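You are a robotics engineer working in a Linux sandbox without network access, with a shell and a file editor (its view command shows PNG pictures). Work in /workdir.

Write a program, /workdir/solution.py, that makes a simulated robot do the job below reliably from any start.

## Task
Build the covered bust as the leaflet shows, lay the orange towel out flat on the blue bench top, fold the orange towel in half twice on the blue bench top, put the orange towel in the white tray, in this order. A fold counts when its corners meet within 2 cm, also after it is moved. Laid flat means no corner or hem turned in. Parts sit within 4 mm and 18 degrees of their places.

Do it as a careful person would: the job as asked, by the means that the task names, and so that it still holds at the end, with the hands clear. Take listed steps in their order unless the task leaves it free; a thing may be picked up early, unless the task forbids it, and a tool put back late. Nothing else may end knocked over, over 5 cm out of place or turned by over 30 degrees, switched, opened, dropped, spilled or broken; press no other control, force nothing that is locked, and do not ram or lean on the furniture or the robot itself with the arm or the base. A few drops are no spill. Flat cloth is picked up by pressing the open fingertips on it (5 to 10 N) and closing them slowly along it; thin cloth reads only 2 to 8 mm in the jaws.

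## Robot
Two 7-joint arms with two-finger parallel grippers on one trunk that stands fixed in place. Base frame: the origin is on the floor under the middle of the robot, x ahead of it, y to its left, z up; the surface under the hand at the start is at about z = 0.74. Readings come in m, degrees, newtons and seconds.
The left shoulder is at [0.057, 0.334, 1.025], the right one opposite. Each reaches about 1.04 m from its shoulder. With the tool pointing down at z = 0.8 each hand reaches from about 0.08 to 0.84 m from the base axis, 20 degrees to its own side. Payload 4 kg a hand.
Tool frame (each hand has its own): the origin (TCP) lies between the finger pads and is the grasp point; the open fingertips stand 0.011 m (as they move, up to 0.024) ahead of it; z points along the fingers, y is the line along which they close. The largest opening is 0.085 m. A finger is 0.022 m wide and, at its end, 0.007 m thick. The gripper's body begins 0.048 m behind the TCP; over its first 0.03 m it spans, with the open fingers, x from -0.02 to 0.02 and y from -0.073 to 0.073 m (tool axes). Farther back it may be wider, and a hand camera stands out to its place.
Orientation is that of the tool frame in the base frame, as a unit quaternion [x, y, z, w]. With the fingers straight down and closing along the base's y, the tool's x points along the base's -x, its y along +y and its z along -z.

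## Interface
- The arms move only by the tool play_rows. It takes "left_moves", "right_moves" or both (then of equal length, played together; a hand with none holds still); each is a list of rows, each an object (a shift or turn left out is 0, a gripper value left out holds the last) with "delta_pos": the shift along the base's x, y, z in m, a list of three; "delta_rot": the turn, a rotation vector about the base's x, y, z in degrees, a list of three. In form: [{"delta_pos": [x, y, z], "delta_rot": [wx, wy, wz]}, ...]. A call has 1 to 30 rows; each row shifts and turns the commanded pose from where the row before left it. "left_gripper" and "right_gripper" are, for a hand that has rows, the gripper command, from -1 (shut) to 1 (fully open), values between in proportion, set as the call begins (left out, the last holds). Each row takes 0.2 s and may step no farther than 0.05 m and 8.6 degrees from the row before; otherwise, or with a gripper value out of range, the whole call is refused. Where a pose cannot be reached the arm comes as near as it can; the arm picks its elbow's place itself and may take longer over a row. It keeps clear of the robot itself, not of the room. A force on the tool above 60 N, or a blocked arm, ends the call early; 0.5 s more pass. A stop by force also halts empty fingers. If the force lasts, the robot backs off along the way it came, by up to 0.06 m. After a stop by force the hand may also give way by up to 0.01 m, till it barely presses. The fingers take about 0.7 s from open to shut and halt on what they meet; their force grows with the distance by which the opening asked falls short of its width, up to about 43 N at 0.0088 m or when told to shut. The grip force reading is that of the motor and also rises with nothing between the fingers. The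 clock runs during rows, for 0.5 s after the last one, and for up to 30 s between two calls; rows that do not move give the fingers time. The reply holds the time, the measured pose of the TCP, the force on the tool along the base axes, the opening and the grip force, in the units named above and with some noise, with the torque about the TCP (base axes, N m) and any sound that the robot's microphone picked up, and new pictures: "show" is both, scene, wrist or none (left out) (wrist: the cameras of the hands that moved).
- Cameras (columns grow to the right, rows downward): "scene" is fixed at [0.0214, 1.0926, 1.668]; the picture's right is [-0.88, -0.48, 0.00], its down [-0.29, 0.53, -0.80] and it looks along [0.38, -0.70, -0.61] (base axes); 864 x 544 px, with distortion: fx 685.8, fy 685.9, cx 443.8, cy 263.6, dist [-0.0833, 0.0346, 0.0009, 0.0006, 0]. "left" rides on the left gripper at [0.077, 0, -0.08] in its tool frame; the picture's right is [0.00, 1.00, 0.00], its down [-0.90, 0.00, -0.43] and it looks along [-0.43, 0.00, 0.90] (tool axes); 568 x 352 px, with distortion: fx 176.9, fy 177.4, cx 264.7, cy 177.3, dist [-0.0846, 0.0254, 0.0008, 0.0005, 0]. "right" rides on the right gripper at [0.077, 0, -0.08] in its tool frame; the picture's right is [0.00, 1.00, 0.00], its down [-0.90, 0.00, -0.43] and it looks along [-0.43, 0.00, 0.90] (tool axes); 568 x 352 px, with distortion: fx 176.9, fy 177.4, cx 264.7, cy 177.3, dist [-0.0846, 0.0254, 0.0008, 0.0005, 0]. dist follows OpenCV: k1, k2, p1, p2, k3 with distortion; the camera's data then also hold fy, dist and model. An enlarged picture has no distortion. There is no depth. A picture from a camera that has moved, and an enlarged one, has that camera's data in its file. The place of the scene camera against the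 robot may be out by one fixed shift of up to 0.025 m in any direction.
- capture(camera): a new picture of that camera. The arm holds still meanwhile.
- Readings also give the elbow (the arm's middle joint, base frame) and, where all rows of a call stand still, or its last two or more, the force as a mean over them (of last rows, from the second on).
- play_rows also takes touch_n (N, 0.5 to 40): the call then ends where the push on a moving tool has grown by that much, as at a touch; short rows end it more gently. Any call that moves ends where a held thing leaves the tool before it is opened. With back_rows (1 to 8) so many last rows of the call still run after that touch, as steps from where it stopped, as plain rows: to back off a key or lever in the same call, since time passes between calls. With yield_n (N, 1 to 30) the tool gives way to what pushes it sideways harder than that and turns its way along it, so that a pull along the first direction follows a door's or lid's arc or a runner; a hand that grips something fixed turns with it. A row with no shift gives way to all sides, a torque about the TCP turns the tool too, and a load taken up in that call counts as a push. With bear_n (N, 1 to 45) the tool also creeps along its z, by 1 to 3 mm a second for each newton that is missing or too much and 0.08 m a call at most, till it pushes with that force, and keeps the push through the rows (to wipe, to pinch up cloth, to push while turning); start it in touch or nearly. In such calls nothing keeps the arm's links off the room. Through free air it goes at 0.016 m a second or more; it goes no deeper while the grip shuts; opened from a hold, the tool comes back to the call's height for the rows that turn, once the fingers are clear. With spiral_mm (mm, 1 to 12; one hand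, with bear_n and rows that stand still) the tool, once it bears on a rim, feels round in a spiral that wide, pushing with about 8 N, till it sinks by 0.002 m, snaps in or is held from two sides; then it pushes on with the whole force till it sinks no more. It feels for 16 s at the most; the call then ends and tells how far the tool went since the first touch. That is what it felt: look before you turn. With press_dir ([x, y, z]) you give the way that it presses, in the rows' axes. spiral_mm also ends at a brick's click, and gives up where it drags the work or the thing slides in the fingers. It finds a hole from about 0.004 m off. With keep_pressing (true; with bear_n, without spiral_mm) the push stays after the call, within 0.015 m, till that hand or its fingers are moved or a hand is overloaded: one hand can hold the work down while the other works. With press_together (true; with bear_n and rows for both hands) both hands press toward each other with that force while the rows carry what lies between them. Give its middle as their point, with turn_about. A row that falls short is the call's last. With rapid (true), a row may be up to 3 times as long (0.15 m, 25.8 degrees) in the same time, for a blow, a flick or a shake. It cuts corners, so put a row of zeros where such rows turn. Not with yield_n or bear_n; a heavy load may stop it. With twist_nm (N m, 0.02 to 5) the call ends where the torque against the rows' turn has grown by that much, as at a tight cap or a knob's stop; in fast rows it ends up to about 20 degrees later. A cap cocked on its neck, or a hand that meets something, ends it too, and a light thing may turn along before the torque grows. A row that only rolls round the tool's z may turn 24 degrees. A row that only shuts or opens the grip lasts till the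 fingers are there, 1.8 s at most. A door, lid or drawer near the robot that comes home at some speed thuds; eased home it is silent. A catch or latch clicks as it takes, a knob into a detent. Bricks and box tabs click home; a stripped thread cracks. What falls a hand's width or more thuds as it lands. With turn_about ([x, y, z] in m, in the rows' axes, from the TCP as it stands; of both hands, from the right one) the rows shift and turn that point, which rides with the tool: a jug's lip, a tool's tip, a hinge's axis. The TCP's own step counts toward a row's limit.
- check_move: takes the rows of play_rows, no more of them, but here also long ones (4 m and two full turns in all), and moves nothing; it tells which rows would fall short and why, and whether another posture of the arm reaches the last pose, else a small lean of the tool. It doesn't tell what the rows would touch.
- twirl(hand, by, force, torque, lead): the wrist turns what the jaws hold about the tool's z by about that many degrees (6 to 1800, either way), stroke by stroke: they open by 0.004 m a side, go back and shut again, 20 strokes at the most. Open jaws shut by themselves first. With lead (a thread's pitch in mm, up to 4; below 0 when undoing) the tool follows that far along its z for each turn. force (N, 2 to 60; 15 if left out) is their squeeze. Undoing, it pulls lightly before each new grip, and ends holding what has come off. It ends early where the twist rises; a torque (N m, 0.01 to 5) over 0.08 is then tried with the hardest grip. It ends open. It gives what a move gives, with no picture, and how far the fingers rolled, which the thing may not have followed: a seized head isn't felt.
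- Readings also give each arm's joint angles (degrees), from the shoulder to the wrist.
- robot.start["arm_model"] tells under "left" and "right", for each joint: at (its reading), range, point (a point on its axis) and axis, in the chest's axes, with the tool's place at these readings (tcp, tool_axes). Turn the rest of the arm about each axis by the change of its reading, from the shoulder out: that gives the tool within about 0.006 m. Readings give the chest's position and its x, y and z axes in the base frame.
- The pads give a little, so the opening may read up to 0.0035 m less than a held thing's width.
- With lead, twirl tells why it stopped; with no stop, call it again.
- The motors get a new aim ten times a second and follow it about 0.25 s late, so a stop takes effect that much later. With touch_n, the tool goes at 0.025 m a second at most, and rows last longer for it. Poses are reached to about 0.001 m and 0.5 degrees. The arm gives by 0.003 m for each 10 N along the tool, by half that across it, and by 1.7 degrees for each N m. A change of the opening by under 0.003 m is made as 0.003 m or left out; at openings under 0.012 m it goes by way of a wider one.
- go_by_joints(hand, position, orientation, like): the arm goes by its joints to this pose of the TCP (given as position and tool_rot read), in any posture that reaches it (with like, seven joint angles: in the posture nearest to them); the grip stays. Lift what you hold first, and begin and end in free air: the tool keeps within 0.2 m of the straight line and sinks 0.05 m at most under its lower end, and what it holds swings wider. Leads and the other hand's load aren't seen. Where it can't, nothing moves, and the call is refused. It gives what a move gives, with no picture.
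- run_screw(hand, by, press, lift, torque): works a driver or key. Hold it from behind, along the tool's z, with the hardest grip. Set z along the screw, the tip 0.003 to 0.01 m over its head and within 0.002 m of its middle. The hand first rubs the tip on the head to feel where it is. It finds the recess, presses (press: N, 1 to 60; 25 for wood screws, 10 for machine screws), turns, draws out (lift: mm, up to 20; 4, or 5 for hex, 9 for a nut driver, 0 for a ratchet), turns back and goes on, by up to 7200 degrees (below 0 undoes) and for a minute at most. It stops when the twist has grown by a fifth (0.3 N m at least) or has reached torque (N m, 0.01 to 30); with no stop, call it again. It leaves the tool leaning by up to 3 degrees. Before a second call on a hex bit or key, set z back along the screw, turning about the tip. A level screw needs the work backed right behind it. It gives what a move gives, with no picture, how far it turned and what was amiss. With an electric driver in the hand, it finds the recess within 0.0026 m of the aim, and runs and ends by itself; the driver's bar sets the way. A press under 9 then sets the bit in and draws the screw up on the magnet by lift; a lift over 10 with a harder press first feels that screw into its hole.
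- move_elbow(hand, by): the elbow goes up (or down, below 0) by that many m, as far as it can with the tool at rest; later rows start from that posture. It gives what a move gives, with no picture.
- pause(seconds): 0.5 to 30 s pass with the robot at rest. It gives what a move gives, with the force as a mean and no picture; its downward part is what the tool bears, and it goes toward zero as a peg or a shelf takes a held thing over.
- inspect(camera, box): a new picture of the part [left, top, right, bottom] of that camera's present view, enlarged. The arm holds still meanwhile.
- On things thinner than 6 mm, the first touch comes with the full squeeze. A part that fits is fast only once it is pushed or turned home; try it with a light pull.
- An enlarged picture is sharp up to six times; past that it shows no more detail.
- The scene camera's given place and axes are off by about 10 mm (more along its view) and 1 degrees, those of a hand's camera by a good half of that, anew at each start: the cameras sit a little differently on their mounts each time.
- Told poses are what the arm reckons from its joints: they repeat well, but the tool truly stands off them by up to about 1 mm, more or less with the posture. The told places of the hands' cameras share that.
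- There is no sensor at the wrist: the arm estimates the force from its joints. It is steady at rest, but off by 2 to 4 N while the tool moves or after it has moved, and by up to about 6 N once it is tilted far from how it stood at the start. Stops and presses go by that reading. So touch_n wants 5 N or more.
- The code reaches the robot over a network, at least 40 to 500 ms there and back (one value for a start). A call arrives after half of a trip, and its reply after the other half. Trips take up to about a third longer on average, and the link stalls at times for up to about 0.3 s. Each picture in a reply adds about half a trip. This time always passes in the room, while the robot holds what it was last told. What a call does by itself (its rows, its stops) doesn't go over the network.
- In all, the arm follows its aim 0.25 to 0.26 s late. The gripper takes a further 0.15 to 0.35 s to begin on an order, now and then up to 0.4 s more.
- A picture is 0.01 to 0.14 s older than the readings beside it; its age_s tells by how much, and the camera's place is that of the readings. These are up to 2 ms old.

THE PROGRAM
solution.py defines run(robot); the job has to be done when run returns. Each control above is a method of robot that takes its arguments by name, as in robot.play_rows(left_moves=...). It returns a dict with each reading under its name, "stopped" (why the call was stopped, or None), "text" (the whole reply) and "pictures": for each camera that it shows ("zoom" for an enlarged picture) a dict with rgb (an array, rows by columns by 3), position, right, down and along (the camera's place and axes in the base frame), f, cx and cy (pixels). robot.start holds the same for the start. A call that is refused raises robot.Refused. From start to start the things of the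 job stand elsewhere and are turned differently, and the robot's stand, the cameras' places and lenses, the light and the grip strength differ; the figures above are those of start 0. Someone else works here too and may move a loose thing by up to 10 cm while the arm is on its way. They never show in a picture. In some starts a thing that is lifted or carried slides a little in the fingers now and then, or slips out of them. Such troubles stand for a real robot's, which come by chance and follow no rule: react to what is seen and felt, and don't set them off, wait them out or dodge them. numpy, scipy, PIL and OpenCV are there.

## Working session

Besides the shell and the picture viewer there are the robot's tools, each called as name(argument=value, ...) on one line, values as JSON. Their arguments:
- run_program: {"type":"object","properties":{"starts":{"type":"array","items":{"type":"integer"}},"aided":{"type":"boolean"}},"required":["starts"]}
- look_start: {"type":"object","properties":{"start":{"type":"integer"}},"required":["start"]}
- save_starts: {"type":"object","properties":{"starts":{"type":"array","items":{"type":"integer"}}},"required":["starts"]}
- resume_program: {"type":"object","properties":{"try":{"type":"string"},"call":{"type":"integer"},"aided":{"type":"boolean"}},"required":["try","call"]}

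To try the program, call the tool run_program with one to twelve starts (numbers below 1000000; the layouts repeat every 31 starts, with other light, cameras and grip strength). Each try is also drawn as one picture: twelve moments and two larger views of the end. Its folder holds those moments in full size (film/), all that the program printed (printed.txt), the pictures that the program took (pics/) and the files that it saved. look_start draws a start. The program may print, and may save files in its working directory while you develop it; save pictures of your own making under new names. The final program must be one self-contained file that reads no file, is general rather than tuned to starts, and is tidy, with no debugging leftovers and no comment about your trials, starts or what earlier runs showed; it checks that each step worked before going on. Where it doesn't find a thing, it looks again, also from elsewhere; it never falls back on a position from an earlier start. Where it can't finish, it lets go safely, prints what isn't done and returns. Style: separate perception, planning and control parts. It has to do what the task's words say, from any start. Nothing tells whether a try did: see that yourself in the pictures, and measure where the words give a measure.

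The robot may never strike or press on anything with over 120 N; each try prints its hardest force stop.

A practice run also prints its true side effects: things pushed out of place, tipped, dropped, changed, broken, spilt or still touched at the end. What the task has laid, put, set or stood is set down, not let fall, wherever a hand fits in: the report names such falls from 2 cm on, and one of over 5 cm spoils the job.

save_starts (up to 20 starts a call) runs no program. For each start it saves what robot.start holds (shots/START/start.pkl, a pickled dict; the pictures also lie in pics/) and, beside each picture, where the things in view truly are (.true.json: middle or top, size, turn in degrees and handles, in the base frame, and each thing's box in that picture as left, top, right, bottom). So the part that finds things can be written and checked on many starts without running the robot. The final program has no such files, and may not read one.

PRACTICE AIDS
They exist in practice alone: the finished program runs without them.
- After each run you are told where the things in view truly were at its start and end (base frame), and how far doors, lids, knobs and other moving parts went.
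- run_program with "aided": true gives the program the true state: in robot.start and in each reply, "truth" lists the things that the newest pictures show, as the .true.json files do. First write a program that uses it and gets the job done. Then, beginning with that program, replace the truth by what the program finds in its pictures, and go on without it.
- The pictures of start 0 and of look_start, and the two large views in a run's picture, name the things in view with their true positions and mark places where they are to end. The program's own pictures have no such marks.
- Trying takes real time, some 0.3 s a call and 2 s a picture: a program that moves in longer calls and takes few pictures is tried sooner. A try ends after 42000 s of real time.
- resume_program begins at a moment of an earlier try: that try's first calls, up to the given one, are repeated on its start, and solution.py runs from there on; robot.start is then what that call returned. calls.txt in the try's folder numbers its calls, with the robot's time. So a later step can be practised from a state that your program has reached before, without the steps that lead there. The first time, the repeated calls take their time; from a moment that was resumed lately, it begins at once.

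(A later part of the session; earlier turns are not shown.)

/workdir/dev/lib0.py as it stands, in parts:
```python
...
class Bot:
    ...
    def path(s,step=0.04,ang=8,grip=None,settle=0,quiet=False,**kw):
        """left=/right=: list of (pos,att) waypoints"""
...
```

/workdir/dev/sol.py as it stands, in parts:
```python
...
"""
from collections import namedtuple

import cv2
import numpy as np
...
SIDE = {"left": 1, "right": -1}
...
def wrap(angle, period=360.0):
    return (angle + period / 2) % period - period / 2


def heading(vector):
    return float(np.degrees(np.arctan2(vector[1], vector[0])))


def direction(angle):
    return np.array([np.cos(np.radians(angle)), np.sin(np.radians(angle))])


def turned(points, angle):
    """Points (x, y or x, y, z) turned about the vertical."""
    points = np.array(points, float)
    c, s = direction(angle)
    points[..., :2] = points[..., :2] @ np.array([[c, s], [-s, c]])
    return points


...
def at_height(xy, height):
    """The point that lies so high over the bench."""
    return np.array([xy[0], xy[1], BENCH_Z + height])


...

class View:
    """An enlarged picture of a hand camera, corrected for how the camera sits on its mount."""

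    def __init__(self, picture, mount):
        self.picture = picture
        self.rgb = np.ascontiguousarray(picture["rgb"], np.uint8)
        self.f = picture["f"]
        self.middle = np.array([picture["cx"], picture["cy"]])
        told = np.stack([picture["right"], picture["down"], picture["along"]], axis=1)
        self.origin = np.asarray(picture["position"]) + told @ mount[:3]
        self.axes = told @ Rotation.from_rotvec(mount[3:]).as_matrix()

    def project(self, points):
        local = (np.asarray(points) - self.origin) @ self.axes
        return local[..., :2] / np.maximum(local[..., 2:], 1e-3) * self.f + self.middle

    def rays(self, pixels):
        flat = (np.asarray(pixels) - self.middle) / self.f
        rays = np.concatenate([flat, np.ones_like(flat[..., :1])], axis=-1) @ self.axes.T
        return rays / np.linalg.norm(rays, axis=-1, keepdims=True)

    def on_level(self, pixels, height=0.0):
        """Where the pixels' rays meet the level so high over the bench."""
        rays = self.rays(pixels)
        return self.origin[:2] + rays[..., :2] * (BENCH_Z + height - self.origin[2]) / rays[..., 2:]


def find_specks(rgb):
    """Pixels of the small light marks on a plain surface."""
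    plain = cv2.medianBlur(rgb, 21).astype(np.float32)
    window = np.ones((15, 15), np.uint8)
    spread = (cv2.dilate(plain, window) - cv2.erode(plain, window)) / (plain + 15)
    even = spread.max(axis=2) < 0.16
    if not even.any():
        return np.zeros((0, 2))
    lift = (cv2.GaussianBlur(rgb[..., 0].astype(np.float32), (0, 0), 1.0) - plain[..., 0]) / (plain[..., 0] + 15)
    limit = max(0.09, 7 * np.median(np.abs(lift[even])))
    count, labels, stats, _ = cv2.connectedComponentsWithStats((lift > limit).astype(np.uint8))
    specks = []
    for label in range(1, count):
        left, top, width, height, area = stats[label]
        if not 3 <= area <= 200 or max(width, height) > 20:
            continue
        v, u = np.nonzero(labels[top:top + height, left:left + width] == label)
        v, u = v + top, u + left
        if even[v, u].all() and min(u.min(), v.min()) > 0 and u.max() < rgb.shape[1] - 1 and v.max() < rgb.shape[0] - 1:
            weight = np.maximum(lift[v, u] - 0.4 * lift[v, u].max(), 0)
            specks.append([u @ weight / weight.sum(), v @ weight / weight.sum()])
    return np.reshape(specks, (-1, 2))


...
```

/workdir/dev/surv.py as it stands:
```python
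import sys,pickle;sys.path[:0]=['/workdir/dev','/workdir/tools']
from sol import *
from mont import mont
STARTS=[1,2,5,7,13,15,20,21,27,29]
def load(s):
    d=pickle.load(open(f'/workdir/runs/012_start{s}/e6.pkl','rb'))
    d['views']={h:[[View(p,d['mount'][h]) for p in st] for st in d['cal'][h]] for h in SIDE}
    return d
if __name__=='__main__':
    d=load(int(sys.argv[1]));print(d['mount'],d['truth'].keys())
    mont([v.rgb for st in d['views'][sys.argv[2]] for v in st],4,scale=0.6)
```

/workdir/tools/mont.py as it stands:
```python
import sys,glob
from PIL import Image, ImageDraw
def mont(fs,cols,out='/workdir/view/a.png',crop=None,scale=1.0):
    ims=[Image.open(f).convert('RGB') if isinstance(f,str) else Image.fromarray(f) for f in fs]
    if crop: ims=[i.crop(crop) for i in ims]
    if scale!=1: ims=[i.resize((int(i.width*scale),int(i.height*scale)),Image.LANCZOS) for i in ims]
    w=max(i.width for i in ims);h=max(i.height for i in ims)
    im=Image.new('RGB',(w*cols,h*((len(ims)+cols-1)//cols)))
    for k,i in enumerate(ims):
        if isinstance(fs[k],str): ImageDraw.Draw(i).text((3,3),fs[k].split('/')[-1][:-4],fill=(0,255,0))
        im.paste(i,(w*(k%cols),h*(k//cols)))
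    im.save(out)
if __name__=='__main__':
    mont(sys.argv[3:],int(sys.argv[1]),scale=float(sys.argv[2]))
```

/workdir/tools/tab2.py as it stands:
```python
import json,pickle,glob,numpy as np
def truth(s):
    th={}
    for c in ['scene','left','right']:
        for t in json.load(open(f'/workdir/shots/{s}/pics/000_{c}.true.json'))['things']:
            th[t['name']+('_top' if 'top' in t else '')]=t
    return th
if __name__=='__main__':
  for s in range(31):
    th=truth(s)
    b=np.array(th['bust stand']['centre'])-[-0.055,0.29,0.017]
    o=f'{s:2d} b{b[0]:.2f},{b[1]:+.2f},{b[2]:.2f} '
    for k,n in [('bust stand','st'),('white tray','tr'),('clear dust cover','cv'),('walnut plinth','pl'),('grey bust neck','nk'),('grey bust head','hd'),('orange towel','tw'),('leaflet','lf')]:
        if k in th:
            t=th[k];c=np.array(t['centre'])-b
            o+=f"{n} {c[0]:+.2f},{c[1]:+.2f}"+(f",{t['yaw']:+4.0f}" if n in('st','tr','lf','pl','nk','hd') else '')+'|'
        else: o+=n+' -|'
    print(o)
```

View /workdir/view/a.png

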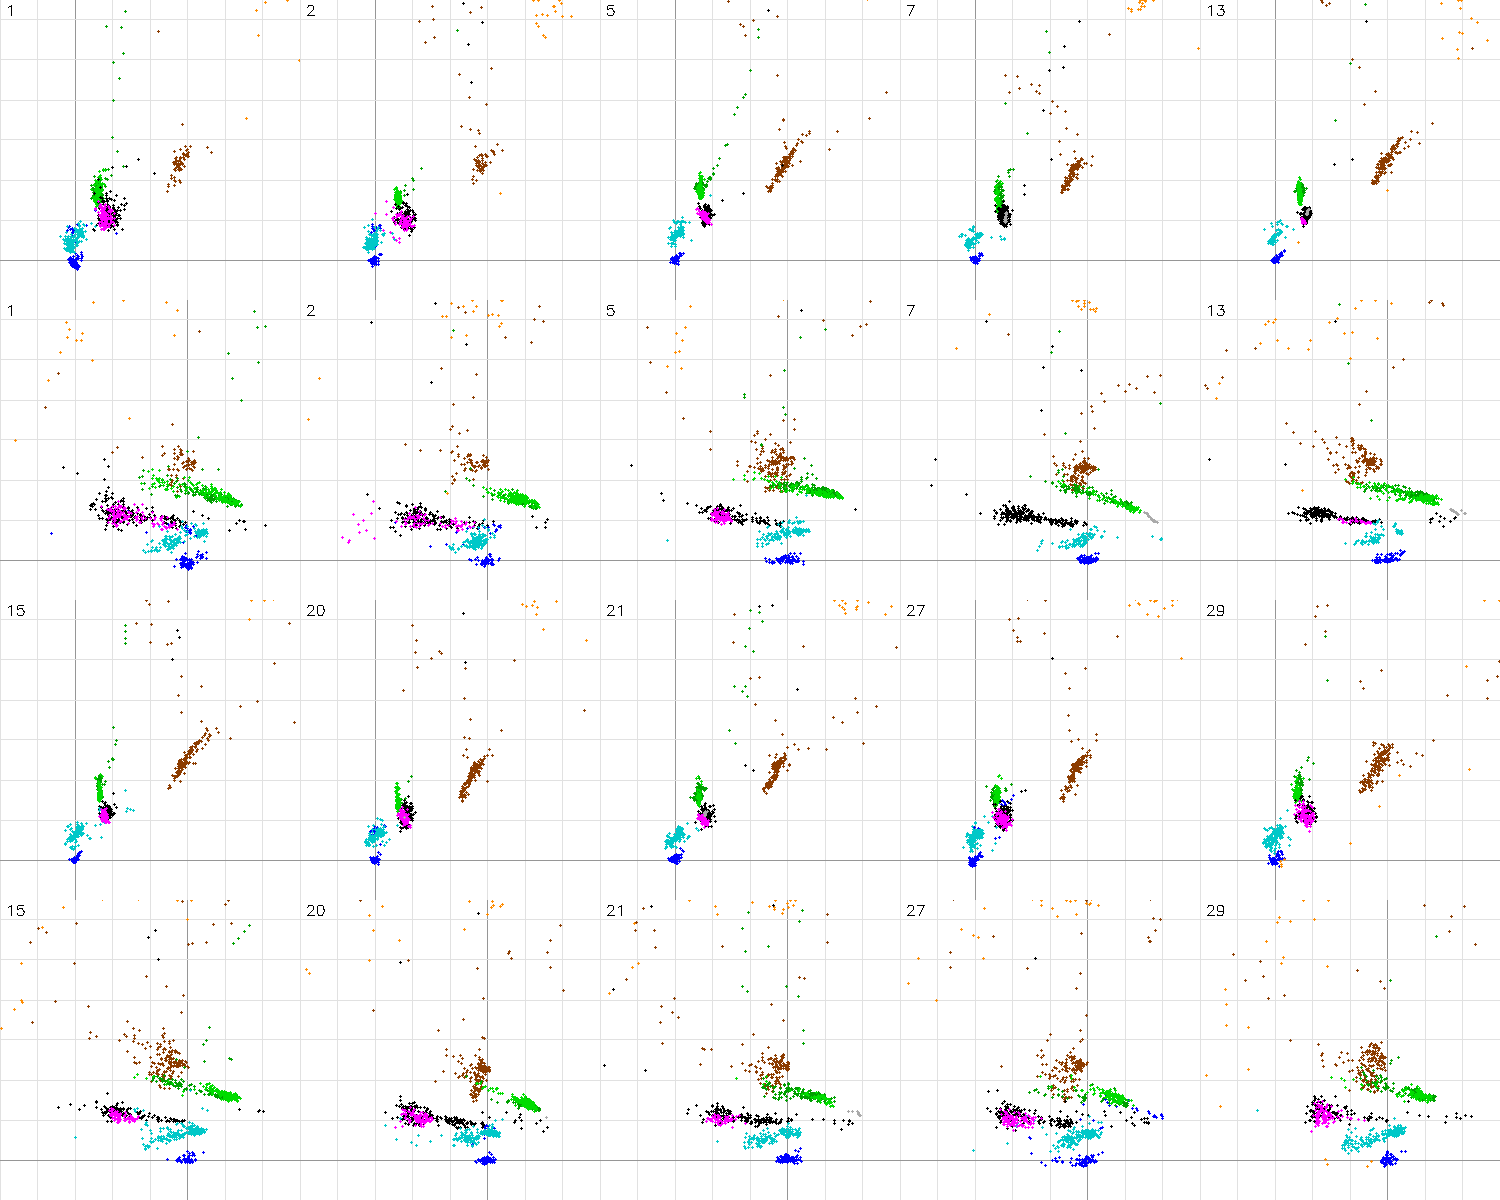

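```bash
cd /workdir && python3 - <<'EOF'
import sys,pickle;sys.path[:0]=['dev','tools']
from tab2 import truth
import numpy as np
st=pickle.load(open('shots/0/start.pkl','rb'))
am=st['arm_model']['left']
print(am if not isinstance(am,dict) else {k:v for k,v in am.items()})
S=np.array([0.058,0.334,1.025])
for s in range(31):
    t=truth(s);c=np.array(t['bust stand']['centre']);cv=np.array(t['clear dust cover']['centre']) if 'clear dust cover' in t else None
    p=c[:2]+[0,-0.008];d=np.linalg.norm(p-S[:2])
    def lean(d,z):
        for a in range(0,60):
            if np.hypot(d-0.3095*np.sin(np.radians(a)),z+0.3095*np.cos(np.radians(a))-S[2])<0.73: return a
    print(s,c[:2],round(d,3),'lean head',lean(d,0.885),'cover',lean(d,1.085),'cover at',None if cv is None else (cv[:2],round(np.linalg.norm(cv[:2]-S[:2]),2)))
EOF
```

```text
{'at': [-37.67, 20.87, -60.8, 84.58, 18.23, 85.13, 157.09], 'range': [[-175.0, 175.0], [-126.0, 126.0], [-175.0, 175.0], [2.0, 145.0], [-175.0, 175.0], [-117.0, 117.0], [-175.0, 175.0]], 'point': [[0.06, 0.33, -0.1284], [0.0567, 0.3343, 0.0], [0.1121, 0.3851, 0.1966], [0.1692, 0.4253, 0.3951], [0.3581, 0.3383, 0.3795], [0.4552, 0.2968, 0.3705], [0.4552, 0.2968, 0.203]], 'axis': [[0.0, 0.0, -1.0], [-0.6111, 0.7916, 0.0], [0.282, 0.2177, 0.9344], [0.3476, 0.8846, -0.311], [0.9169, -0.3901, -0.0847], [0.3915, 0.9202, 0.0008], [0.0005, 0.0007, -1.0]], 'slides': [False, False, False, False, False, False, False], 'tcp': [0.4553, 0.2969, 0.061], 'tool_axes': [[-1.0, 0.0025, -0.0005], [0.0025, 1.0, 0.0007], [0.0005, 0.0007, -1.0]]}
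0 [0.665 0.29 ] 0.609 lean head 0 cover 0 cover at (array([0.668, 0.507]), np.float64(0.63))
1 [0.665 0.14 ] 0.64 lean head 0 cover 2 cover at (array([0.708, 0.323]), np.float64(0.65))
2 [0.715 0.14 ] 0.687 lean head 0 cover 11 cover at (array([0.771, 0.335]), np.float64(0.71))
3 [0.665 0.19 ] 0.626 lean head 0 cover 0 cover at (array([0.636, 0.362]), np.float64(0.58))
4 [0.715 0.24 ] 0.665 lean head 0 cover 7 cover at (array([0.729, 0.473]), np.float64(0.69))
5 [0.715 0.24 ] 0.665 lean head 0 cover 7 cover at (array([0.644, 0.464]), np.float64(0.6))
6 [0.665 0.29 ] 0.609 lean head 0 cover 0 cover at (array([0.74 , 0.471]), np.float64(0.7))
7 [0.615 0.34 ] 0.557 lean head 0 cover 0 cover at (array([0.48 , 0.551]), np.float64(0.47))
8 [0.715 0.29 ] 0.659 lean head 0 cover 6 cover at (array([0.707, 0.463]), np.float64(0.66))
9 [0.715 0.24 ] 0.665 lean head 0 cover 7 cover at (array([0.735, 0.426]), np.float64(0.68))
10 [0.665 0.29 ] 0.609 lean head 0 cover 0 cover at (array([0.721, 0.448]), np.float64(0.67))
11 [0.665 0.19 ] 0.626 lean head 0 cover 0 cover at (array([0.632, 0.376]), np.float64(0.58))
12 [0.615 0.29 ] 0.559 lean head 0 cover 0 cover at (array([0.592, 0.48 ]), np.float64(0.55))
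13 [0.665 0.34 ] 0.607 lean head 0 cover 0 cover at (array([0.555, 0.578]), np.float64(0.55))
14 [0.715 0.19 ] 0.674 lean head 0 cover 8 cover at (array([0.73, 0.35]), np.float64(0.67))
15 [0.715 0.19 ] 0.674 lean head 0 cover 8 cover at (array([0.652, 0.386]), np.float64(0.6))
16 [0.665 0.19 ] 0.626 lean head 0 cover 0 cover at (array([0.709, 0.374]), np.float64(0.65))
17 [0.615 0.29 ] 0.559 lean head 0 cover 0 cover at (array([0.581, 0.453]), np.float64(0.54))
18 [0.715 0.24 ] 0.665 lean head 0 cover 7 cover at (array([0.689, 0.457]), np.float64(0.64))
19 [0.665 0.14 ] 0.64 lean head 0 cover 2 cover at (array([0.599, 0.302]), np.float64(0.54))
20 [0.615 0.24 ] 0.566 lean head 0 cover 0 cover at (array([0.638, 0.391]), np.float64(0.58))
21 [0.665 0.29 ] 0.609 lean head 0 cover 0 cover at (array([0.632, 0.497]), np.float64(0.6))
22 [0.715 0.14 ] 0.687 lean head 0 cover 11 cover at (array([0.577, 0.326]), np.float64(0.52))
23 [0.715 0.29 ] 0.659 lean head 0 cover 6 cover at (array([0.621, 0.481]), np.float64(0.58))
24 [0.715 0.34 ] 0.657 lean head 0 cover 5 cover at (array([0.692, 0.552]), np.float64(0.67))
25 [0.665 0.19 ] 0.626 lean head 0 cover 0 cover at (array([0.618, 0.363]), np.float64(0.56))
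26 [0.715 0.29 ] 0.659 lean head 0 cover 6 cover at (array([0.685, 0.467]), np.float64(0.64))
27 [0.615 0.19 ] 0.577 lean head 0 cover 0 cover at (array([0.63 , 0.394]), np.float64(0.58))
28 [0.665 0.19 ] 0.626 lean head 0 cover 0 cover at (array([0.612, 0.373]), np.float64(0.56))
29 [0.765 0.19 ] 0.723 lean head 3 cover 17 cover at (array([0.663, 0.381]), np.float64(0.61))
30 [0.665 0.19 ] 0.626 lean head 0 cover 0 cover at (array([0.582, 0.383]), np.float64(0.53))
```

```bash
cd /workdir && python3 - <<'EOF'
s=open('src/10_camera.py').read()
s=s.replace('''    """An enlarged picture of a hand camera, corrected for how the camera sits on its mount."""

    def __init__(self, picture, mount):
        self.picture = picture
''','''    """An enlarged picture of a hand camera, corrected for the camera's seat on its mount and its colour cast."""

    def __init__(self, picture, mount, bench_tone=0.0):
        self.picture, self.bench_tone = picture, bench_tone
''')
s=s.replace('''    def project(self, points):''','''    @cached_property
    def tone(self):
        """Logarithms of red over green, green over blue and brightness, each less the bench's."""
        red, green, blue = np.log(cv2.GaussianBlur(self.rgb.astype(np.float32), (0, 0), 1.2) + 3).transpose(2, 0, 1)
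        return np.dstack([red - green, green - blue, green]) - np.float32(self.bench_tone)

    def shows(self, material, least=5):
        """Mask of the patches of that material that are at least so many pixels wide."""
        mask = MATERIALS[material](*self.tone.transpose(2, 0, 1)).astype(np.uint8)
        return cv2.morphologyEx(mask, cv2.MORPH_OPEN, disc(least))

    def project(self, points):''')
s=s.replace('''

class View:''','''
# Tests on redness, yellowness and lightness against the bench top.
MATERIALS = {
    "bench": lambda red, yellow, light: (yellow < 0.06) & (red < 0.06),
    "clear": lambda red, yellow, light: (yellow < 0.17) & (red < 0.08),
    "tint": lambda red, yellow, light: (yellow - red > 0.055) & (red < 0.07) & (yellow < 0.22),
    "stone": lambda red, yellow, light: (yellow - red > 0.105) & (yellow > 0.17) & (red > 0.05) & (red < 0.3),
    "black": lambda red, yellow, light: (red > 0.08) & (red < 0.3) & (yellow - red < 0.14) & (light < 0.1),
    "white": lambda red, yellow, light: (red > 0.08) & (red < 0.3) & (yellow - red < 0.14) & (light > 0.4),
    "wood": lambda red, yellow, light: (red > 0.3) & (yellow < 0.9) & (yellow - red < 0.2),
    "brass": lambda red, yellow, light: (yellow > 0.7) & (red < 0.6 * yellow),
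    "orange": lambda red, yellow, light: (red > 0.6) & (yellow > 0.8),
}


def disc(width):
    return cv2.getStructuringElement(cv2.MORPH_ELLIPSE, (width, width))


class View:''')
s=s.replace('''def find_specks(rgb):''','''def find_bench_tone(pictures):
    """The commonest tone among the bluer pixels, which is that of the bench top."""
    tones = np.concatenate([View(picture, np.zeros(6)).tone[::6, ::6].reshape(-1, 3) for picture in pictures])
    blueness = -tones[:, :2].sum(axis=1)
    return np.median(tones[blueness > np.percentile(blueness, 85) - 0.08], axis=0)


def find_specks(rgb):''')
open('src/10_camera.py','w').write(s)
s=open('src/00_head.py').read()
s=s.replace("from collections import namedtuple\n","from collections import namedtuple\nfrom functools import cached_property\n")
open('src/00_head.py','w').write(s)
s=open('dev/surv.py').read()
s=s.replace("    d['views']={h:[[View(p,d['mount'][h]) for","    d['tone']={h:find_bench_tone([p for st in d['cal'][h] for p in st]) for h in SIDE}\n    d['views']={h:[[View(p,d['mount'][h],d['tone'][h]) for")
s=s.replace("if __name__","""COL=dict(bench=(0,0,120),tint=(0,200,200),black=(60,60,60),white=(255,255,255),stone=(0,220,0),wood=(140,60,0),orange=(255,140,0),brass=(255,255,0))
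def classes(v):
    im=np.zeros_like(v.rgb);im[:]=(160,0,160)
    for k,c in COL.items(): im[v.shows(k,3 if k=='brass' else 5)>0]=c
    return im
if __name__""")
s=s.replace("print(d['mount'],d['truth'].keys())","print(d['tone'])").replace("v.rgb for st","classes(v) for st").replace("0.6)","0.5)")
open('dev/surv.py','w').write(s)
EOF
cat src/*.py > dev/sol.py; python3 dev/surv.py 1 left
```

```text
{'left': array([-0.04918551, -0.03467846,  4.2146573 ], dtype=float32), 'right': array([-0.05156326, -0.04087627,  4.2423387 ], dtype=float32)}
```

View /workdir/view/a.png

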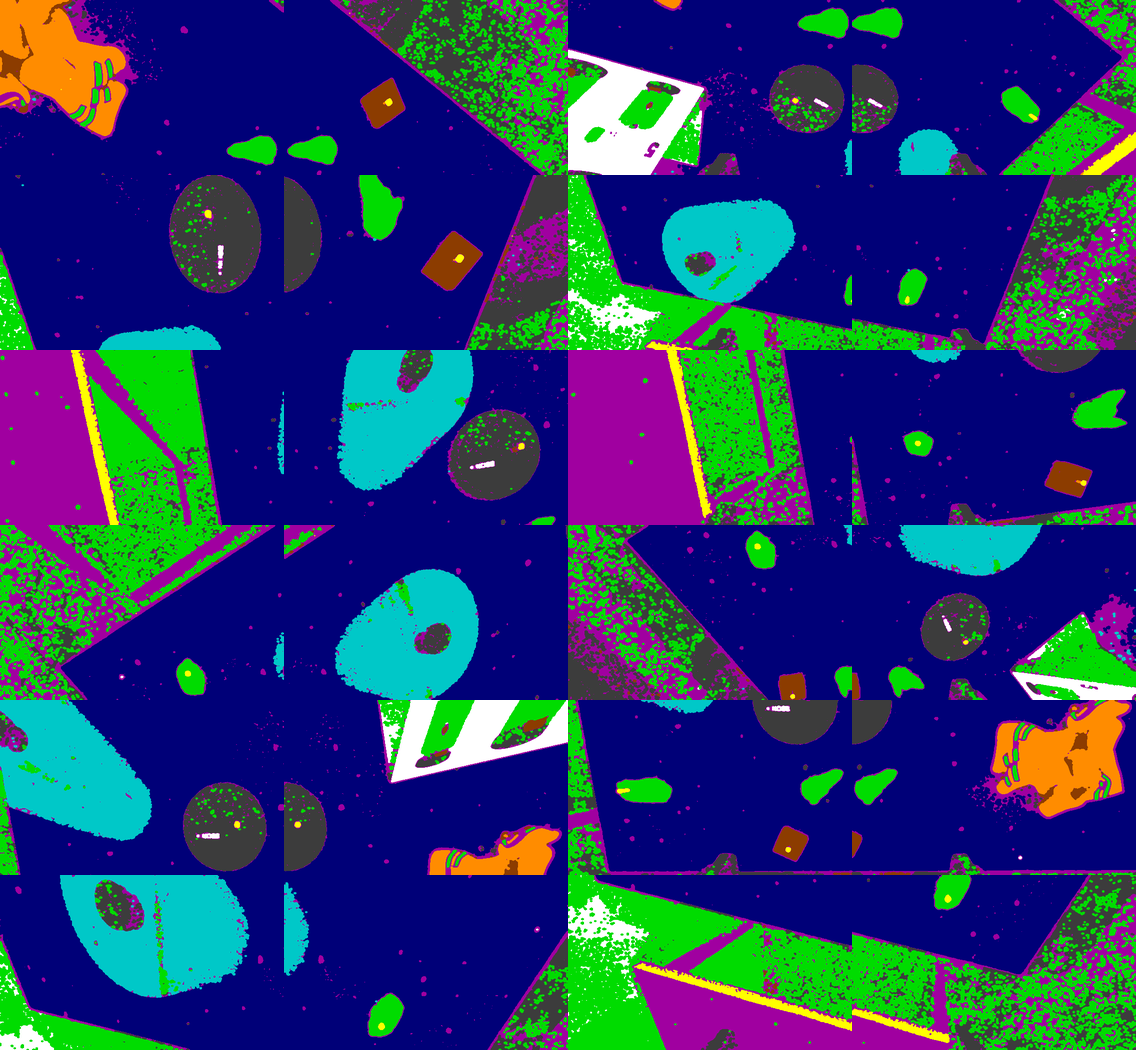

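```bash
cd /workdir && cat > src/20_things.py <<'EOF'
# ======================================================================================
# Perception: the bust's parts, the stand and the cover
# ======================================================================================
# A pose is [x, y, yaw]. A part's own frame has its origin at the hole in its foot and x toward the nose.


def placed(points, pose, level=0.0):
    """Points of a thing's own frame, with the thing at that pose and so high over the bench."""
    return turned(points, pose[2]) + at_height(pose, level)


class Hull:
    """A convex solid, given by its corners."""

    def __init__(self, corners):
        self.balls = np.c_[corners, np.zeros(len(corners))]

    def gaps(self, view, pixels, centres):
        """How far the pixels' rays pass outside the solid."""
        corners = cv2.convexHull(view.project(centres).astype(np.float32))[:, 0].astype(float)
        edges = np.roll(corners, -1, axis=0) - corners
        normals = edges[:, ::-1] * [1, -1] / np.linalg.norm(edges, axis=1, keepdims=True)
        return (pixels @ normals.T - (corners * normals).sum(axis=1)).max(axis=1) * view.pixel_size(centres.mean(axis=0))


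class Balls:
    """A solid made of overlapping balls, given as x, y, z and radius in millimetres."""

    def __init__(self, balls):
        self.balls = np.array(balls) / 1000

    def gaps(self, view, pixels, centres):
        """How far the pixels' rays pass outside the solid."""
        offsets = centres - view.origin
        across = (offsets ** 2).sum(axis=1) - (view.rays(pixels) @ offsets.T) ** 2
        return (np.sqrt(np.maximum(across, 0)) - self.balls[:, 3]).min(axis=1)


def rings(*sizes):
    """Corners of a round solid with these (radius, height) pairs."""
    return np.array([[*(radius * direction(angle)), height] for radius, height in sizes for angle in range(0, 360, 10)])


# height: of the face that the next thing sits on; period: the turn after which it looks the same (0: any)
Thing = namedtuple("Thing", "name material backdrop solid height period tolerance")
STAND = Thing("stand", "black", "clear", Hull(rings((0.068, 0), (0.068, 0.008), (0.058, 0.016))), 0.016, 0, 0.002)
COVER = Thing("cover", "tint", "bench", Hull(rings((0.0645, 0), (0.0645, 0.15))), 0.15, 0, 0.003)
PLINTH = Thing("plinth", "wood", "clear",
               Hull([[x, y, z] for x in (-0.023, 0.023) for y in (-0.023, 0.023) for z in (0, 0.024)]), 0.024, 90, 0.0015)
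NECK = Thing("neck", "stone", "clear", Balls([
    [7.2, -0.3, 31.1, 17.8], [7.0, 0.0, 15.0, 16.7], [-2.0, 3.3, 13.4, 13.3], [15.6, 0.3, 33.9, 12.8],
    [-0.3, -3.1, 6.4, 16.2], [13.7, -0.6, 62.2, 3.6], [9.8, -8.2, 4.9, 11.0], [16.6, -0.1, 5.7, 10.1],
    [10.5, 9.2, 4.9, 9.6], [-9.5, 7.6, 2.2, 8.5], [25.8, -0.1, 45.4, 6.5], [11.6, -8.5, 42.9, 9.3],
    [7.7, -0.7, 18.6, 18.0], [4.1, -5.4, 40.4, 11.0], [14.6, 3.8, 42.0, 12.5], [-0.5, 4.0, 21.7, 12.3],
    [-10.8, -1.2, 2.0, 8.0], [6.5, 2.3, 39.2, 13.8], [-10.0, -9.9, 2.7, 7.5], [19.4, -7.3, 44.8, 7.0],
    [0.9, 8.4, 3.5, 10.2], [14.0, 0.0, 52.0, 3.7]]), 0.046, 360, 0.0013)
HEAD = Thing("head", "stone", "clear", Balls([
    [1.4, -2.5, 17.1, 16.4], [9.4, 0.5, 12.8, 18.6], [44.9, 0.1, 11.1, 10.3], [-2.1, -12.0, 39.3, 7.8],
    [-3.0, 11.2, 47.2, 6.7], [31.2, 0.1, 12.3, 12.0], [-4.1, -11.2, 53.4, 5.1], [-1.6, 11.5, 36.0, 8.0],
    [0.4, 2.9, 14.9, 15.7], [-4.9, 11.3, 59.0, 4.1], [15.2, -0.6, 18.3, 16.1], [-1.3, -11.3, 31.9, 8.4],
    [-0.1, -0.1, 13.8, 17.9], [54.2, 0.1, 15.8, 5.0], [6.0, 12.2, 6.8, 8.0], [6.5, -10.7, 8.2, 9.3],
    [5.1, -0.8, 30.5, 6.7], [39.3, -1.0, 9.0, 10.0], [40.0, 0.1, 13.0, 10.0], [-1.7, 12.1, 29.0, 7.9],
    [-4.7, -11.5, 60.6, 2.7], [-3.2, -12.0, 46.8, 6.6], [15.4, -7.4, 8.3, 9.6], [-0.5, -0.1, 11.7, 17.5],
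    [-4.2, 3.1, 3.0, 9.9], [24.4, -0.2, 14.1, 12.9]]), 0.065, 360, 0.0013)


def outlines(view, thing):
    """For each patch of the thing's material: its contour, and the part of it that borders on the bench."""
    mask = view.shows(thing.material)
    if thing in (PLINTH, NECK):
        mask = mask | view.shows("brass", 1)
    mask = cv2.morphologyEx(mask, cv2.MORPH_CLOSE, disc(5))
    by_bench = cv2.dilate(view.shows(thing.backdrop, 5), disc(11))
    by_bench[[0, -1]] = by_bench[:, [0, -1]] = 0
    for contour in cv2.findContours(mask, cv2.RETR_EXTERNAL, cv2.CHAIN_APPROX_NONE)[0]:
        free = by_bench[contour[:, 0, 1], contour[:, 0, 0]] > 0
        if free.sum() > 60 and free.mean() > 0.3:
            yield contour, contour[free, 0][::1 + free.sum() // 150].astype(float)


def fit_pose(thing, sights, guess, level=0.0):
    """The pose near the guess at which the thing's outline passes through the pixels of [(view, pixels)]."""
    def gaps(pose):
        centres = placed(thing.solid.balls[:, :3], pose, level)
        return np.concatenate([thing.solid.gaps(view, pixels, centres) for view, pixels in sights])

    scale = np.array([0.001, 0.001, 3.0 if thing.period else 0.0])
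    fit = least_squares(lambda step: gaps(guess + (step - 1) * scale) / 0.001, np.ones(3),
                        loss="soft_l1", diff_step=0.02, max_nfev=25)
    return guess + (fit.x - 1) * scale, float(np.percentile(np.abs(fit.fun), 75)) * 0.001


def overlap(view, thing, pose, contour):
    """The share that a patch and the thing's silhouette at that pose have in common."""
    centres = placed(thing.solid.balls[:, :3], pose)
    pixels = np.mgrid[:view.rgb.shape[1]:3, :view.rgb.shape[0]:3].reshape(2, -1).T
    inside = thing.solid.gaps(view, pixels.astype(float), centres) < 0
    patch = cv2.drawContours(np.zeros(view.rgb.shape[:2], np.uint8), [contour], 0, 1, -1)[pixels[:, 1], pixels[:, 0]] > 0
    return (inside & patch).sum() / max((inside | patch).sum(), 1)


def sightings(view, thing):
    """Each pose at which the view shows the thing standing on the bench, with a weight for how well."""
    middle = thing.solid.balls[:, :3].mean(axis=0)
    breadth = np.ptp(thing.solid.balls[:, 1]) + 2 * np.median(thing.solid.balls[:, 3])
    for contour, pixels in outlines(view, thing):
        spot = view.on_level(contour[:, 0].mean(axis=0), middle[2])
        size = np.sqrt(cv2.contourArea(contour)) * view.pixel_size(at_height(spot, middle[2]))
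        if not 0.5 < size / breadth < 2.5:
            continue
        guesses = [np.r_[spot - turned(middle, yaw)[:2], yaw] for yaw in range(0, max(thing.period, 1), 45)]
        pose, misfit = min((fit_pose(thing, [(view, pixels)], guess) for guess in guesses), key=lambda fit: fit[1])
        share = overlap(view, thing, pose, contour)
        if misfit < thing.tolerance and share > 0.72:
            yield pose, share ** 4 * len(pixels) / len(contour) ** 0.5 / (misfit + 0.0003)


def find(views, thing):
    """The pose of the thing that the views best agree on, or None."""
    seen = [sighting for view in views for sighting in sightings(view, thing)]
    if not seen:
        return None
    poses, weights = np.array([pose for pose, _ in seen]), np.array([weight for _, weight in seen])
    close = np.linalg.norm(poses[:, None, :2] - poses[None, :, :2], axis=2) < 0.015
    return poses[np.argmax(close @ weights + weights)]


EOF
python3 - <<'EOF'
s=open('/workdir/src/10_camera.py').read()
s=s.replace('''    def on_level(self''','''    def pixel_size(self, point):
        return (point - self.origin) @ self.axes[:, 2] / self.f

    def on_level(self''')
open('/workdir/src/10_camera.py','w').write(s)
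EOF
cat src/*.py > dev/sol.py; cat > dev/t1.py <<'EOF'
from surv import *
import time
NAMES={'stand':'bust stand','cover':'clear dust cover','plinth':'walnut plinth','neck':'grey bust neck','head':'grey bust head'}
HOLE={'head':-0.0192,'neck':-0.0062}
def truepose(T,th):
    t=T[NAMES[th.name]];y=t['yaw']+180
    return np.r_[np.array(t['centre'][:2])+direction(y)*HOLE.get(th.name,0),y]
def err(p,q,th): return np.r_[(p-q)[:2]*1000,wrap(p[2]-q[2],th.period) if th.period else 0].round(1)
if __name__=='__main__':
  for s in STARTS:
    d=load(s);V=[v for st in d['views']['left'] for v in st];t0=time.time();o=''
    for th in(STAND,COVER,PLINTH,NECK,HEAD):
        q=truepose(d['truth'],th);S=[x for v in V for x in sightings(v,th)]
        bad=sum(np.linalg.norm(p[:2]-q[:2])>0.012 for p,w in S)
        p=find(V,th);o+=f" {th.name} {len(S)}/{bad} {None if p is None else err(p,q,th)}"
    print(s,o,round((time.time()-t0)/2,1))
EOF
python3 dev/t1.py
```

```text
1  stand 9/0 [ 0.6 -2.9  0. ] cover 3/0 [0.  2.5 0. ] plinth 3/0 [-1.8 -4.7 -0.5] neck 9/0 [-1.2 -1.6  0.2] head 11/1 [-1.8 -0.2 -0.6] 3.1
2  stand 7/0 [ 5.2 -0.4  0. ] cover 3/0 [4.2 4.6 0. ] plinth 5/0 [ 2.6 -0.4  0.2] neck 3/1 [ 2.2 -1.6  1. ] head 8/0 [ 3.7  1.  -1.2] 1.4
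5  stand 8/0 [ 0.8 -0.5  0. ] cover 7/0 [ 2.3 -1.6  0. ] plinth 4/0 [-1.2 -2.4  0.2] neck 12/0 [-1.4 -1.7 -0.2] head 7/0 [-1.4 -0.6 -0.3] 2.3
7  stand 12/0 [ 0.2 -2.7  0. ] cover 3/0 [1.2 1.1 0. ] plinth 3/0 [ 1.2 -1.7 -0.3] neck 9/2 [-0.2 -0.2  3.9] head 4/0 [-0.3 -1.3 -1.2] 1.9
13  stand 10/0 [-2.2 -0.5  0. ] cover 2/0 [-4.   4.2  0. ] plinth 4/0 [-3.8  1.3  0.2] neck 8/1 [-4.7  1.1  1.6] head 9/1 [-1.8 -0.4  0.5] 2.1
15  stand 6/0 [ 2.7 -0.3  0. ] cover 5/0 [3.6 0.  0. ] plinth 7/0 [ 0.7 -1.   0.2] neck 9/0 [ 0.9 -1.2  0. ] head 14/1 [ 1.  -2.8 -1.3] 3.2
20  stand 11/0 [1.2 1.1 0. ] cover 10/0 [-4.3 -1.9  0. ] plinth 3/0 [0.5 1.7 0.9] neck 5/0 [0.  0.8 1.2] head 9/1 [1.3 1.8 0.9] 3.4
21  stand 11/0 [2.  0.6 0. ] cover 7/0 [4.1 2.7 0. ] plinth 3/0 [1.7 0.9 0.4] neck 9/0 [1.6 0.8 1.2] head 7/1 [0.1 1.1 0.2] 3.0
27  stand 9/0 [ 0.8 -0.1  0. ] cover 8/0 [-3.4 -1.9  0. ] plinth 6/0 [ 0.5  0.6 -0.3] neck 9/1 [-1.1  0.3  0.9] head 10/2 [-1.2  0.4 -0.8] 3.3
29  stand 7/0 [ 3.  -0.6  0. ] cover 4/1 [3.9 1.5 0. ] plinth 5/0 [ 0.4  0.7 -0.3] neck 12/3 [-0.4  0.7  2.1] head 13/0 [ 0.3  2.1 -1.8] 3.4
```

```bash
cd /workdir && cat > dev/t2.py <<'EOF'
from t1 import *
for s in(2,13,1):
    d=load(s);print(s,d['mount']['left'].round(4))
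    for i,st in enumerate(d['views']['left']):
        o=''
        for th in(PLINTH,NECK,HEAD,STAND):
            q=truepose(d['truth'],th)
            for v in st:
                for p,w in sightings(v,th):
                    if np.linalg.norm(p[:2]-q[:2])<0.012: o+=f' {th.name[0]}{err(p,q,th)[:2]}'
        print('  ',i,o)
for s in(0,24):
    d=pickle.load(open(f'runs/011_start{s}/e5.pkl','rb'));tone=find_bench_tone(d['cal']['left'])
    for th in(PLINTH,NECK,HEAD,STAND,COVER):
        o=''
        for pic in d[NAMES[th.name]][:6]:
            p=find([View(pic,d['mount']['left'],tone)],th);o+=f" {None if p is None else err(p,truepose(d['truth'],th),th)}"
        print(s,th.name,o)
EOF
python3 dev/t2.py
```

```text
2 [-0.0034 -0.0025  0.0046  0.0019 -0.0063  0.0047]
   0  p[ 2.5 -0.4] p[ 2.6 -0.4] p[ 2.4 -0.2] n[ 2.2 -1.6] h[2.6 1.2] h[3.1 1. ] s[5.7 0.2] s[ 6.  -0.2]
   1  h[3.1 1.6] s[ 6.  -1.9]
   2  h[2.7 1.3] h[2.9 0.9] s[ 5.7 -5.8]
   3  p[ 1.1 -5. ] h[3.7 1. ] h[3.5 1. ] s[ 5.5 -4.2]
   4  p[ 2.4 -0.7] n[ 1.8 -2.5] h[3.1 1. ] s[ 5.2 -0.1] s[ 5.2 -0.4]
   5 
13 [-0.0002  0.0079 -0.0083 -0.0191 -0.003   0.0023]
   0  p[-3.4  0.7] p[-3.3  0.8] n[-4.9  0.6] n[-4.7  0.7] h[-1.7  0.1] h[-1.7  0.5]
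   1  p[-3.8  1.3] n[-5.5  1.5] n[-0.9 -2. ] h[-1.9 -0.5] h[-1.8 -0.4] s[-2.5  1.8]
   2  n[-4.8  1. ] h[-1.3  0.1] s[-2.4 -0.6] s[-1.3 -1.3]
   3  n[-5.4  0.8] h[-1.6 -0.3] s[-2.2 -0.5] s[-3.1 -0.2] s[-2.6  0.6]
   4  p[-4.   0.9] n[-4.7  1.1] h[-2.2  0.5] s[-2.9  3.3] s[-1.4  4.8]
   5  h[-1.7  0.1] s[-3.4  0.6] s[-2.5  0.5]
1 [ 0.0033 -0.004  -0.0036  0.0088  0.0106 -0.0035]
   0  p[-0.4 -2.1] n[-1.3 -1.6] h[-1.8 -0.4] h[-2.  -0.8] h[-1.9 -0.5] h[-1.9 -0.5] s[ 0.9 -1.7] s[ 1.  -1.6]
   1  p[-0.5 -1.1] n[-1.1 -1.6] n[-1.4 -1.5] h[-1.8 -0.2] s[ 0.8 -3. ] s[ 0.6 -2.9]
   2  n[-0.6 -1.6] h[-1.7 -1.7] s[ 1.  -6.9]
   3  p[-1.8 -4.7] n[-1.3 -1.5] n[-1.1 -1.5] h[-1.3 -1.1] h[-1.4 -1.4] s[ 0.9 -5.4]
   4  n[-1.2 -1.8] h[-1.4 -0.5] h[-1.6 -0.6] s[ 0.3 -1.9] s[ 0.5 -2. ] s[ 0.4 -1.6]
   5  n[-1.2 -1.6] n[-1.4 -1.7]
0 plinth  [-1.5  0.1 -1.6] [ 1.4 -0.6 -1.8] [ 1.8  1.1 -1. ] [ 0.4  2.2 -1.6] [-1.8  1.5 -2.7] [-1.9  0.1 -1.3]
0 neck  [-1.   0.6 -0.8] [2.2 0.4 0.6] [ 2.4  1.5 -4.2] [ 0.2  2.6 -2.7] [-1.4  1.7 -1.3] [-1.8 -0.   0. ]
0 head  [-0.2 -0.8 -1.6] [ 2.8 -1.5 -1.4] [ 2.6  0.5 -1.3] [ 1.4  1.8 -1.2] [-0.2  0.7 -1.4] [-0.7 -0.8 -1.7]
0 stand  [-1.5 -1.3  0. ] [-1.2  0.9  0. ]
0 cover  None None
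24 plinth  [-1.   0.2  0.1] [-1.  -0.7  0.3] [-0.6 -0.9 -0.7] [-0.6 -0.5  0.6] [-0.5  0.   0.1] [-0.7  0.3 -0.8]
24 neck  [-0.3  0.3 -0.7] [-0.1 -0.3 -1.3] [ 0.1 -0.1 -1.5] [-0.1 -0.4 -0.7] [ 0.1 -0.2  0.8] [-0.   0.3  2. ]
24 head  [-0.2  0.4 -0.1] [-0.  -0.2 -0. ] [-0.3  0.1  0.2] [ 0.1 -0.2 -0.1] [0.5 0.2 0. ] [-0.1  0.   0.1]
24 stand  [-0.7 -0.4  0. ] [-1.5 -0.1  0. ]
24 cover  None None
```

```bash
cd /workdir && cat > dev/t3.py <<'EOF'
from t1 import *
ims=[]
for s in(0,24):
    d=pickle.load(open(f'runs/011_start{s}/e5.pkl','rb'));tone=find_bench_tone(d['cal']['left'])
    for th,sol in((COVER,rings((0.0135,0.15),(0.0135,0.17))),(STAND,rings((0.068,0),(0.068,0.008),(0.058,0.016)))):
        for pic in d[NAMES[th.name]][:2]:
            v=View(pic,d['mount']['left'],tone);im=np.clip(255*(v.rgb/255.)**0.6,0,255).astype(np.uint8)
            for p in v.project(placed(sol,truepose(d['truth'],th))): cv2.circle(im,tuple(np.round(p).astype(int).tolist()),1,(255,0,0),-1)
            ims.append(im)
mont(ims,4,scale=0.7)
EOF
python3 dev/t3.py
```

```text
(no output)
```

View /workdir/view/a.png

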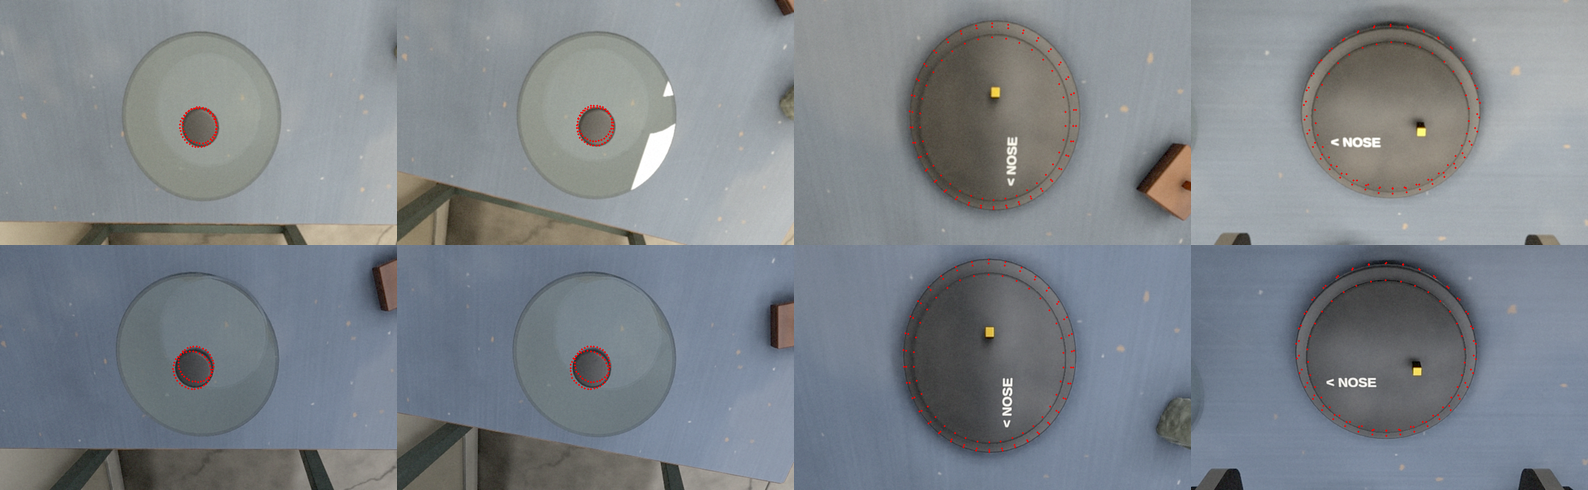

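```bash
cd /workdir && cat > dev/t4.py <<'EOF'
from t1 import *
KN=Thing('knob','black','tint',Hull(rings((0.013,0.152),(0.013,0.17))),0.17,0,0.002)
def collect(th,q,V):
    S=[]
    for v in V:
        c=placed(th.solid.balls[:,:3],q)
        for con,px in outlines(v,th):
            g=th.solid.gaps(v,px,c)
            if np.median(np.abs(g))<0.006: S.append((v,px[np.abs(g)<0.012]))
    return S
for th,name,x0,mk in((COVER,'cover',[0.0645,0.15,0.0645],lambda x:rings((x[2],0),(x[0],x[1]))),(KN,'cover',[0.013,0.152,0.17,0.013],lambda x:rings((x[3],x[1]),(x[0],x[2]))),(STAND,'stand',[0.068,0.008],lambda x:rings((x[0],0),(x[0],x[1]),(0.058,0.016)))):
  for s in STARTS[:7]:
    d=load(s);V=[v for st in d['views']['left'] for v in st];q=truepose(d['truth'],COVER if name=='cover' else STAND)
    S=collect(th,q,V)
    if len(S)<2: continue
    def res(x):
        h=Hull(mk(x[2:]));c=placed(h.balls[:,:3],[x[0],x[1],0])
        return np.concatenate([h.gaps(v,px,c) for v,px in S])*1000
    f=least_squares(res,np.r_[q[:2],x0],loss='soft_l1',diff_step=1e-3)
    print(th.name,s,len(S),((f.x-np.r_[q[:2],np.zeros(len(x0))])*1000).round(1),np.median(np.abs(f.fun)).round(2))
d=pickle.load(open(f'runs/011_start24/e5.pkl','rb'));tone=find_bench_tone(d['cal']['left']);v=View(d['clear dust cover'][0],d['mount']['left'],tone)
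q=truepose(d['truth'],COVER)
for con,px in outlines(v,COVER): print(len(con),len(px),fit_pose(COVER,[(v,px)],q),overlap(v,COVER,q,con))
EOF
python3 dev/t4.py
```

```text
cover 1 14 [ -0.3  -1.5  62.4 147.   59.5] 1.01
cover 2 9 [  2.2   0.9  62.4 149.   59.5] 0.81
cover 5 14 [ -1.5  -2.3  62.7 145.5  58.1] 1.15
cover 7 7 [ 1.000e-01 -3.300e+00  6.200e+01  1.494e+02  5.960e+01] 0.96
cover 13 8 [ -2.5  -2.1  61.5 148.   59.3] 0.52
cover 15 14 [  0.4  -1.1  63.  146.2  59. ] 0.67
cover 20 14 [ -0.3   0.5  62.7 145.7  58.3] 0.92
knob 1 5 [ -0.7  -1.5  13.1 145.2 167.2   7.9] 0.75
knob 2 3 [  1.7   0.5  13.2 147.3 170.    7.8] 0.5
knob 5 3 [ -2.6  -2.5  13.7 146.5 167.2   8.2] 0.37
knob 15 5 [ -0.7  -0.8  13.1 153.1 168.5  10.1] 0.53
knob 20 6 [ -0.7   0.8  13.6 174.1 166.1   4.8] 0.41
stand 1 11 [-0.5 -2.7 66.8 12.7] 0.58
stand 2 9 [ 3.8 -1.2 66.3 13.4] 0.66
stand 5 11 [-0.5 -2.1 66.2 12.4] 0.63
stand 7 18 [-0.5 -2.4 66.8 13.2] 0.53
stand 13 16 [-3.8  0.6 66.3 12.2] 0.59
stand 15 10 [ 1.7 -1.6 66.5 12.4] 0.62
stand 20 16 [ 0.3  1.1 66.9 12.4] 0.5
691 139 (array([  0.69006447,   0.55330952, 324.        ]), 0.005346094377533422) 0.9130857476181217
```

```bash
cd /workdir && python3 - <<'EOF'
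s=open('src/20_things.py').read()
s=s.replace('Hull(rings((0.068, 0), (0.068, 0.008), (0.058, 0.016)))','Hull(rings((0.0665, 0), (0.0665, 0.0125)))')
s=s.replace('Hull(rings((0.0645, 0), (0.0645, 0.15))), 0.15, 0, 0.003)','Hull(rings((0.059, 0), (0.0625, 0.148))), 0.15, 0, 0.003)\nKNOB = Thing("knob", "black", "clear", Hull(rings((0.008, 0.15), (0.0132, 0.162), (0.0132, 0.168))), 0.17, 0, 0.0015)')
s+='''def refit(view, thing, pose, level=0.0):
    """The pose of a thing that is expected there, from as much of its outline as shows; None if it is not there."""
    centres = placed(thing.solid.balls[:, :3], pose, level)
    pixels = np.concatenate([np.zeros((0, 2))] + [pixels for _, pixels in outlines(view, thing, 0.1)])
    pixels = pixels[np.abs(thing.solid.gaps(view, pixels, centres)) < 0.007]
    if len(pixels) < 30:
        return None
    pose, misfit = fit_pose(thing, [(view, pixels)], pose, level)
    return pose if misfit < 1.5 * thing.tolerance else None


def nose_heading(view, stand):
    """The heading of the stand's lettering, which runs from near its middle toward the nose; None if hidden."""
    light = np.where(view.tone[..., 0] < 0.3, view.tone[..., 2], -1)
    spots = view.on_level(np.argwhere(light > 0.55)[:, ::-1], STAND.height) - stand[:2]
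    spots = spots[np.abs(np.linalg.norm(spots, axis=1) - 0.036) < 0.02]
    if len(spots) < 30:
        return None
    spots = spots[np.linalg.norm(spots - np.median(spots, axis=0), axis=1) < 0.026]
    spread, axes = np.linalg.eigh(np.cov(spots.T))
    if not (spread[0] < 0.004 ** 2 and spread[1] > 0.008 ** 2):
        return None
    return heading(axes[:, 1] * np.sign(axes[:, 1] @ spots.mean(axis=0)))


def find_peg(view, near, height):
    """The middle of the brass peg's top that stands about there and so high, or None."""
    pixels = np.argwhere(view.shows("brass", 3))[:, ::-1]
    spots = view.on_level(pixels, height)
    close = np.linalg.norm(spots - near[:2], axis=1) < 0.009
    if close.sum() < 20:
        return None
    light = view.tone[pixels[close, 1], pixels[close, 0], 2]
    return spots[close][light > np.percentile(light, 90) - 0.35].mean(axis=0)


'''
s=s.replace("def outlines(view, thing):","def outlines(view, thing, share=0.3):").replace("free.mean() > 0.3","free.mean() > share")
open('src/20_things.py','w').write(s)
EOF
cat src/*.py > dev/sol.py; cat > dev/t5.py <<'EOF'
from t1 import *
for s in(0,24):
    d=pickle.load(open(f'runs/011_start{s}/e5.pkl','rb'));tone=find_bench_tone(d['cal']['left']);mk=lambda p:View(p,d['mount']['left'],tone)
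    for th,n in((STAND,STAND),(COVER,COVER),(KNOB,COVER)):
        o=''
        for pic in d[NAMES[n.name]][:6]:
            v=mk(pic);p=find([v],th);o+=f" {None if p is None else err(p,truepose(d['truth'],n),th)}"
            if th is STAND: h=nose_heading(v,p);o+=f" {h} peg {((find_peg(v,p[:2]-0.0218*direction(h),0.034)-p[:2])*1000).round(1)}"
        print(s,th.name,o)
    for th in(PLINTH,NECK,HEAD):
        q=truepose(d['truth'],th);o=''
        for pic in d['hold '+NAMES[th.name]][0]:
            p=refit(mk(pic),th,q);o+=f" {None if p is None else err(p,q,th)}"
        print(s,th.name,o)
for s in STARTS:
    d=load(s);q=truepose(d['truth'],STAND);o=[]
    for st in d['views']['left']:
        for v in st:
            for p,w in sightings(v,STAND): h=nose_heading(v,p);o.append(None if h is None else round(h))
    print(s,o)
EOF
python3 dev/t5.py
```

```text
Traceback (most recent call last):
  File "/workdir/dev/t5.py", line 8, in <module>
    if th is STAND: h=nose_heading(v,p);o+=f" {h} peg {((find_peg(v,p[:2]-0.0218*direction(h),0.034)-p[:2])*1000).round(1)}"
                      ~~~~~~~~~~~~^^^^^
  File "/workdir/dev/sol.py", line 351, in nose_heading
    spots = view.on_level(np.argwhere(light > 0.55)[:, ::-1], STAND.height) - stand[:2]
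                                                                              ~~~~~^^^^
TypeError: 'NoneType' object is not subscriptable
```

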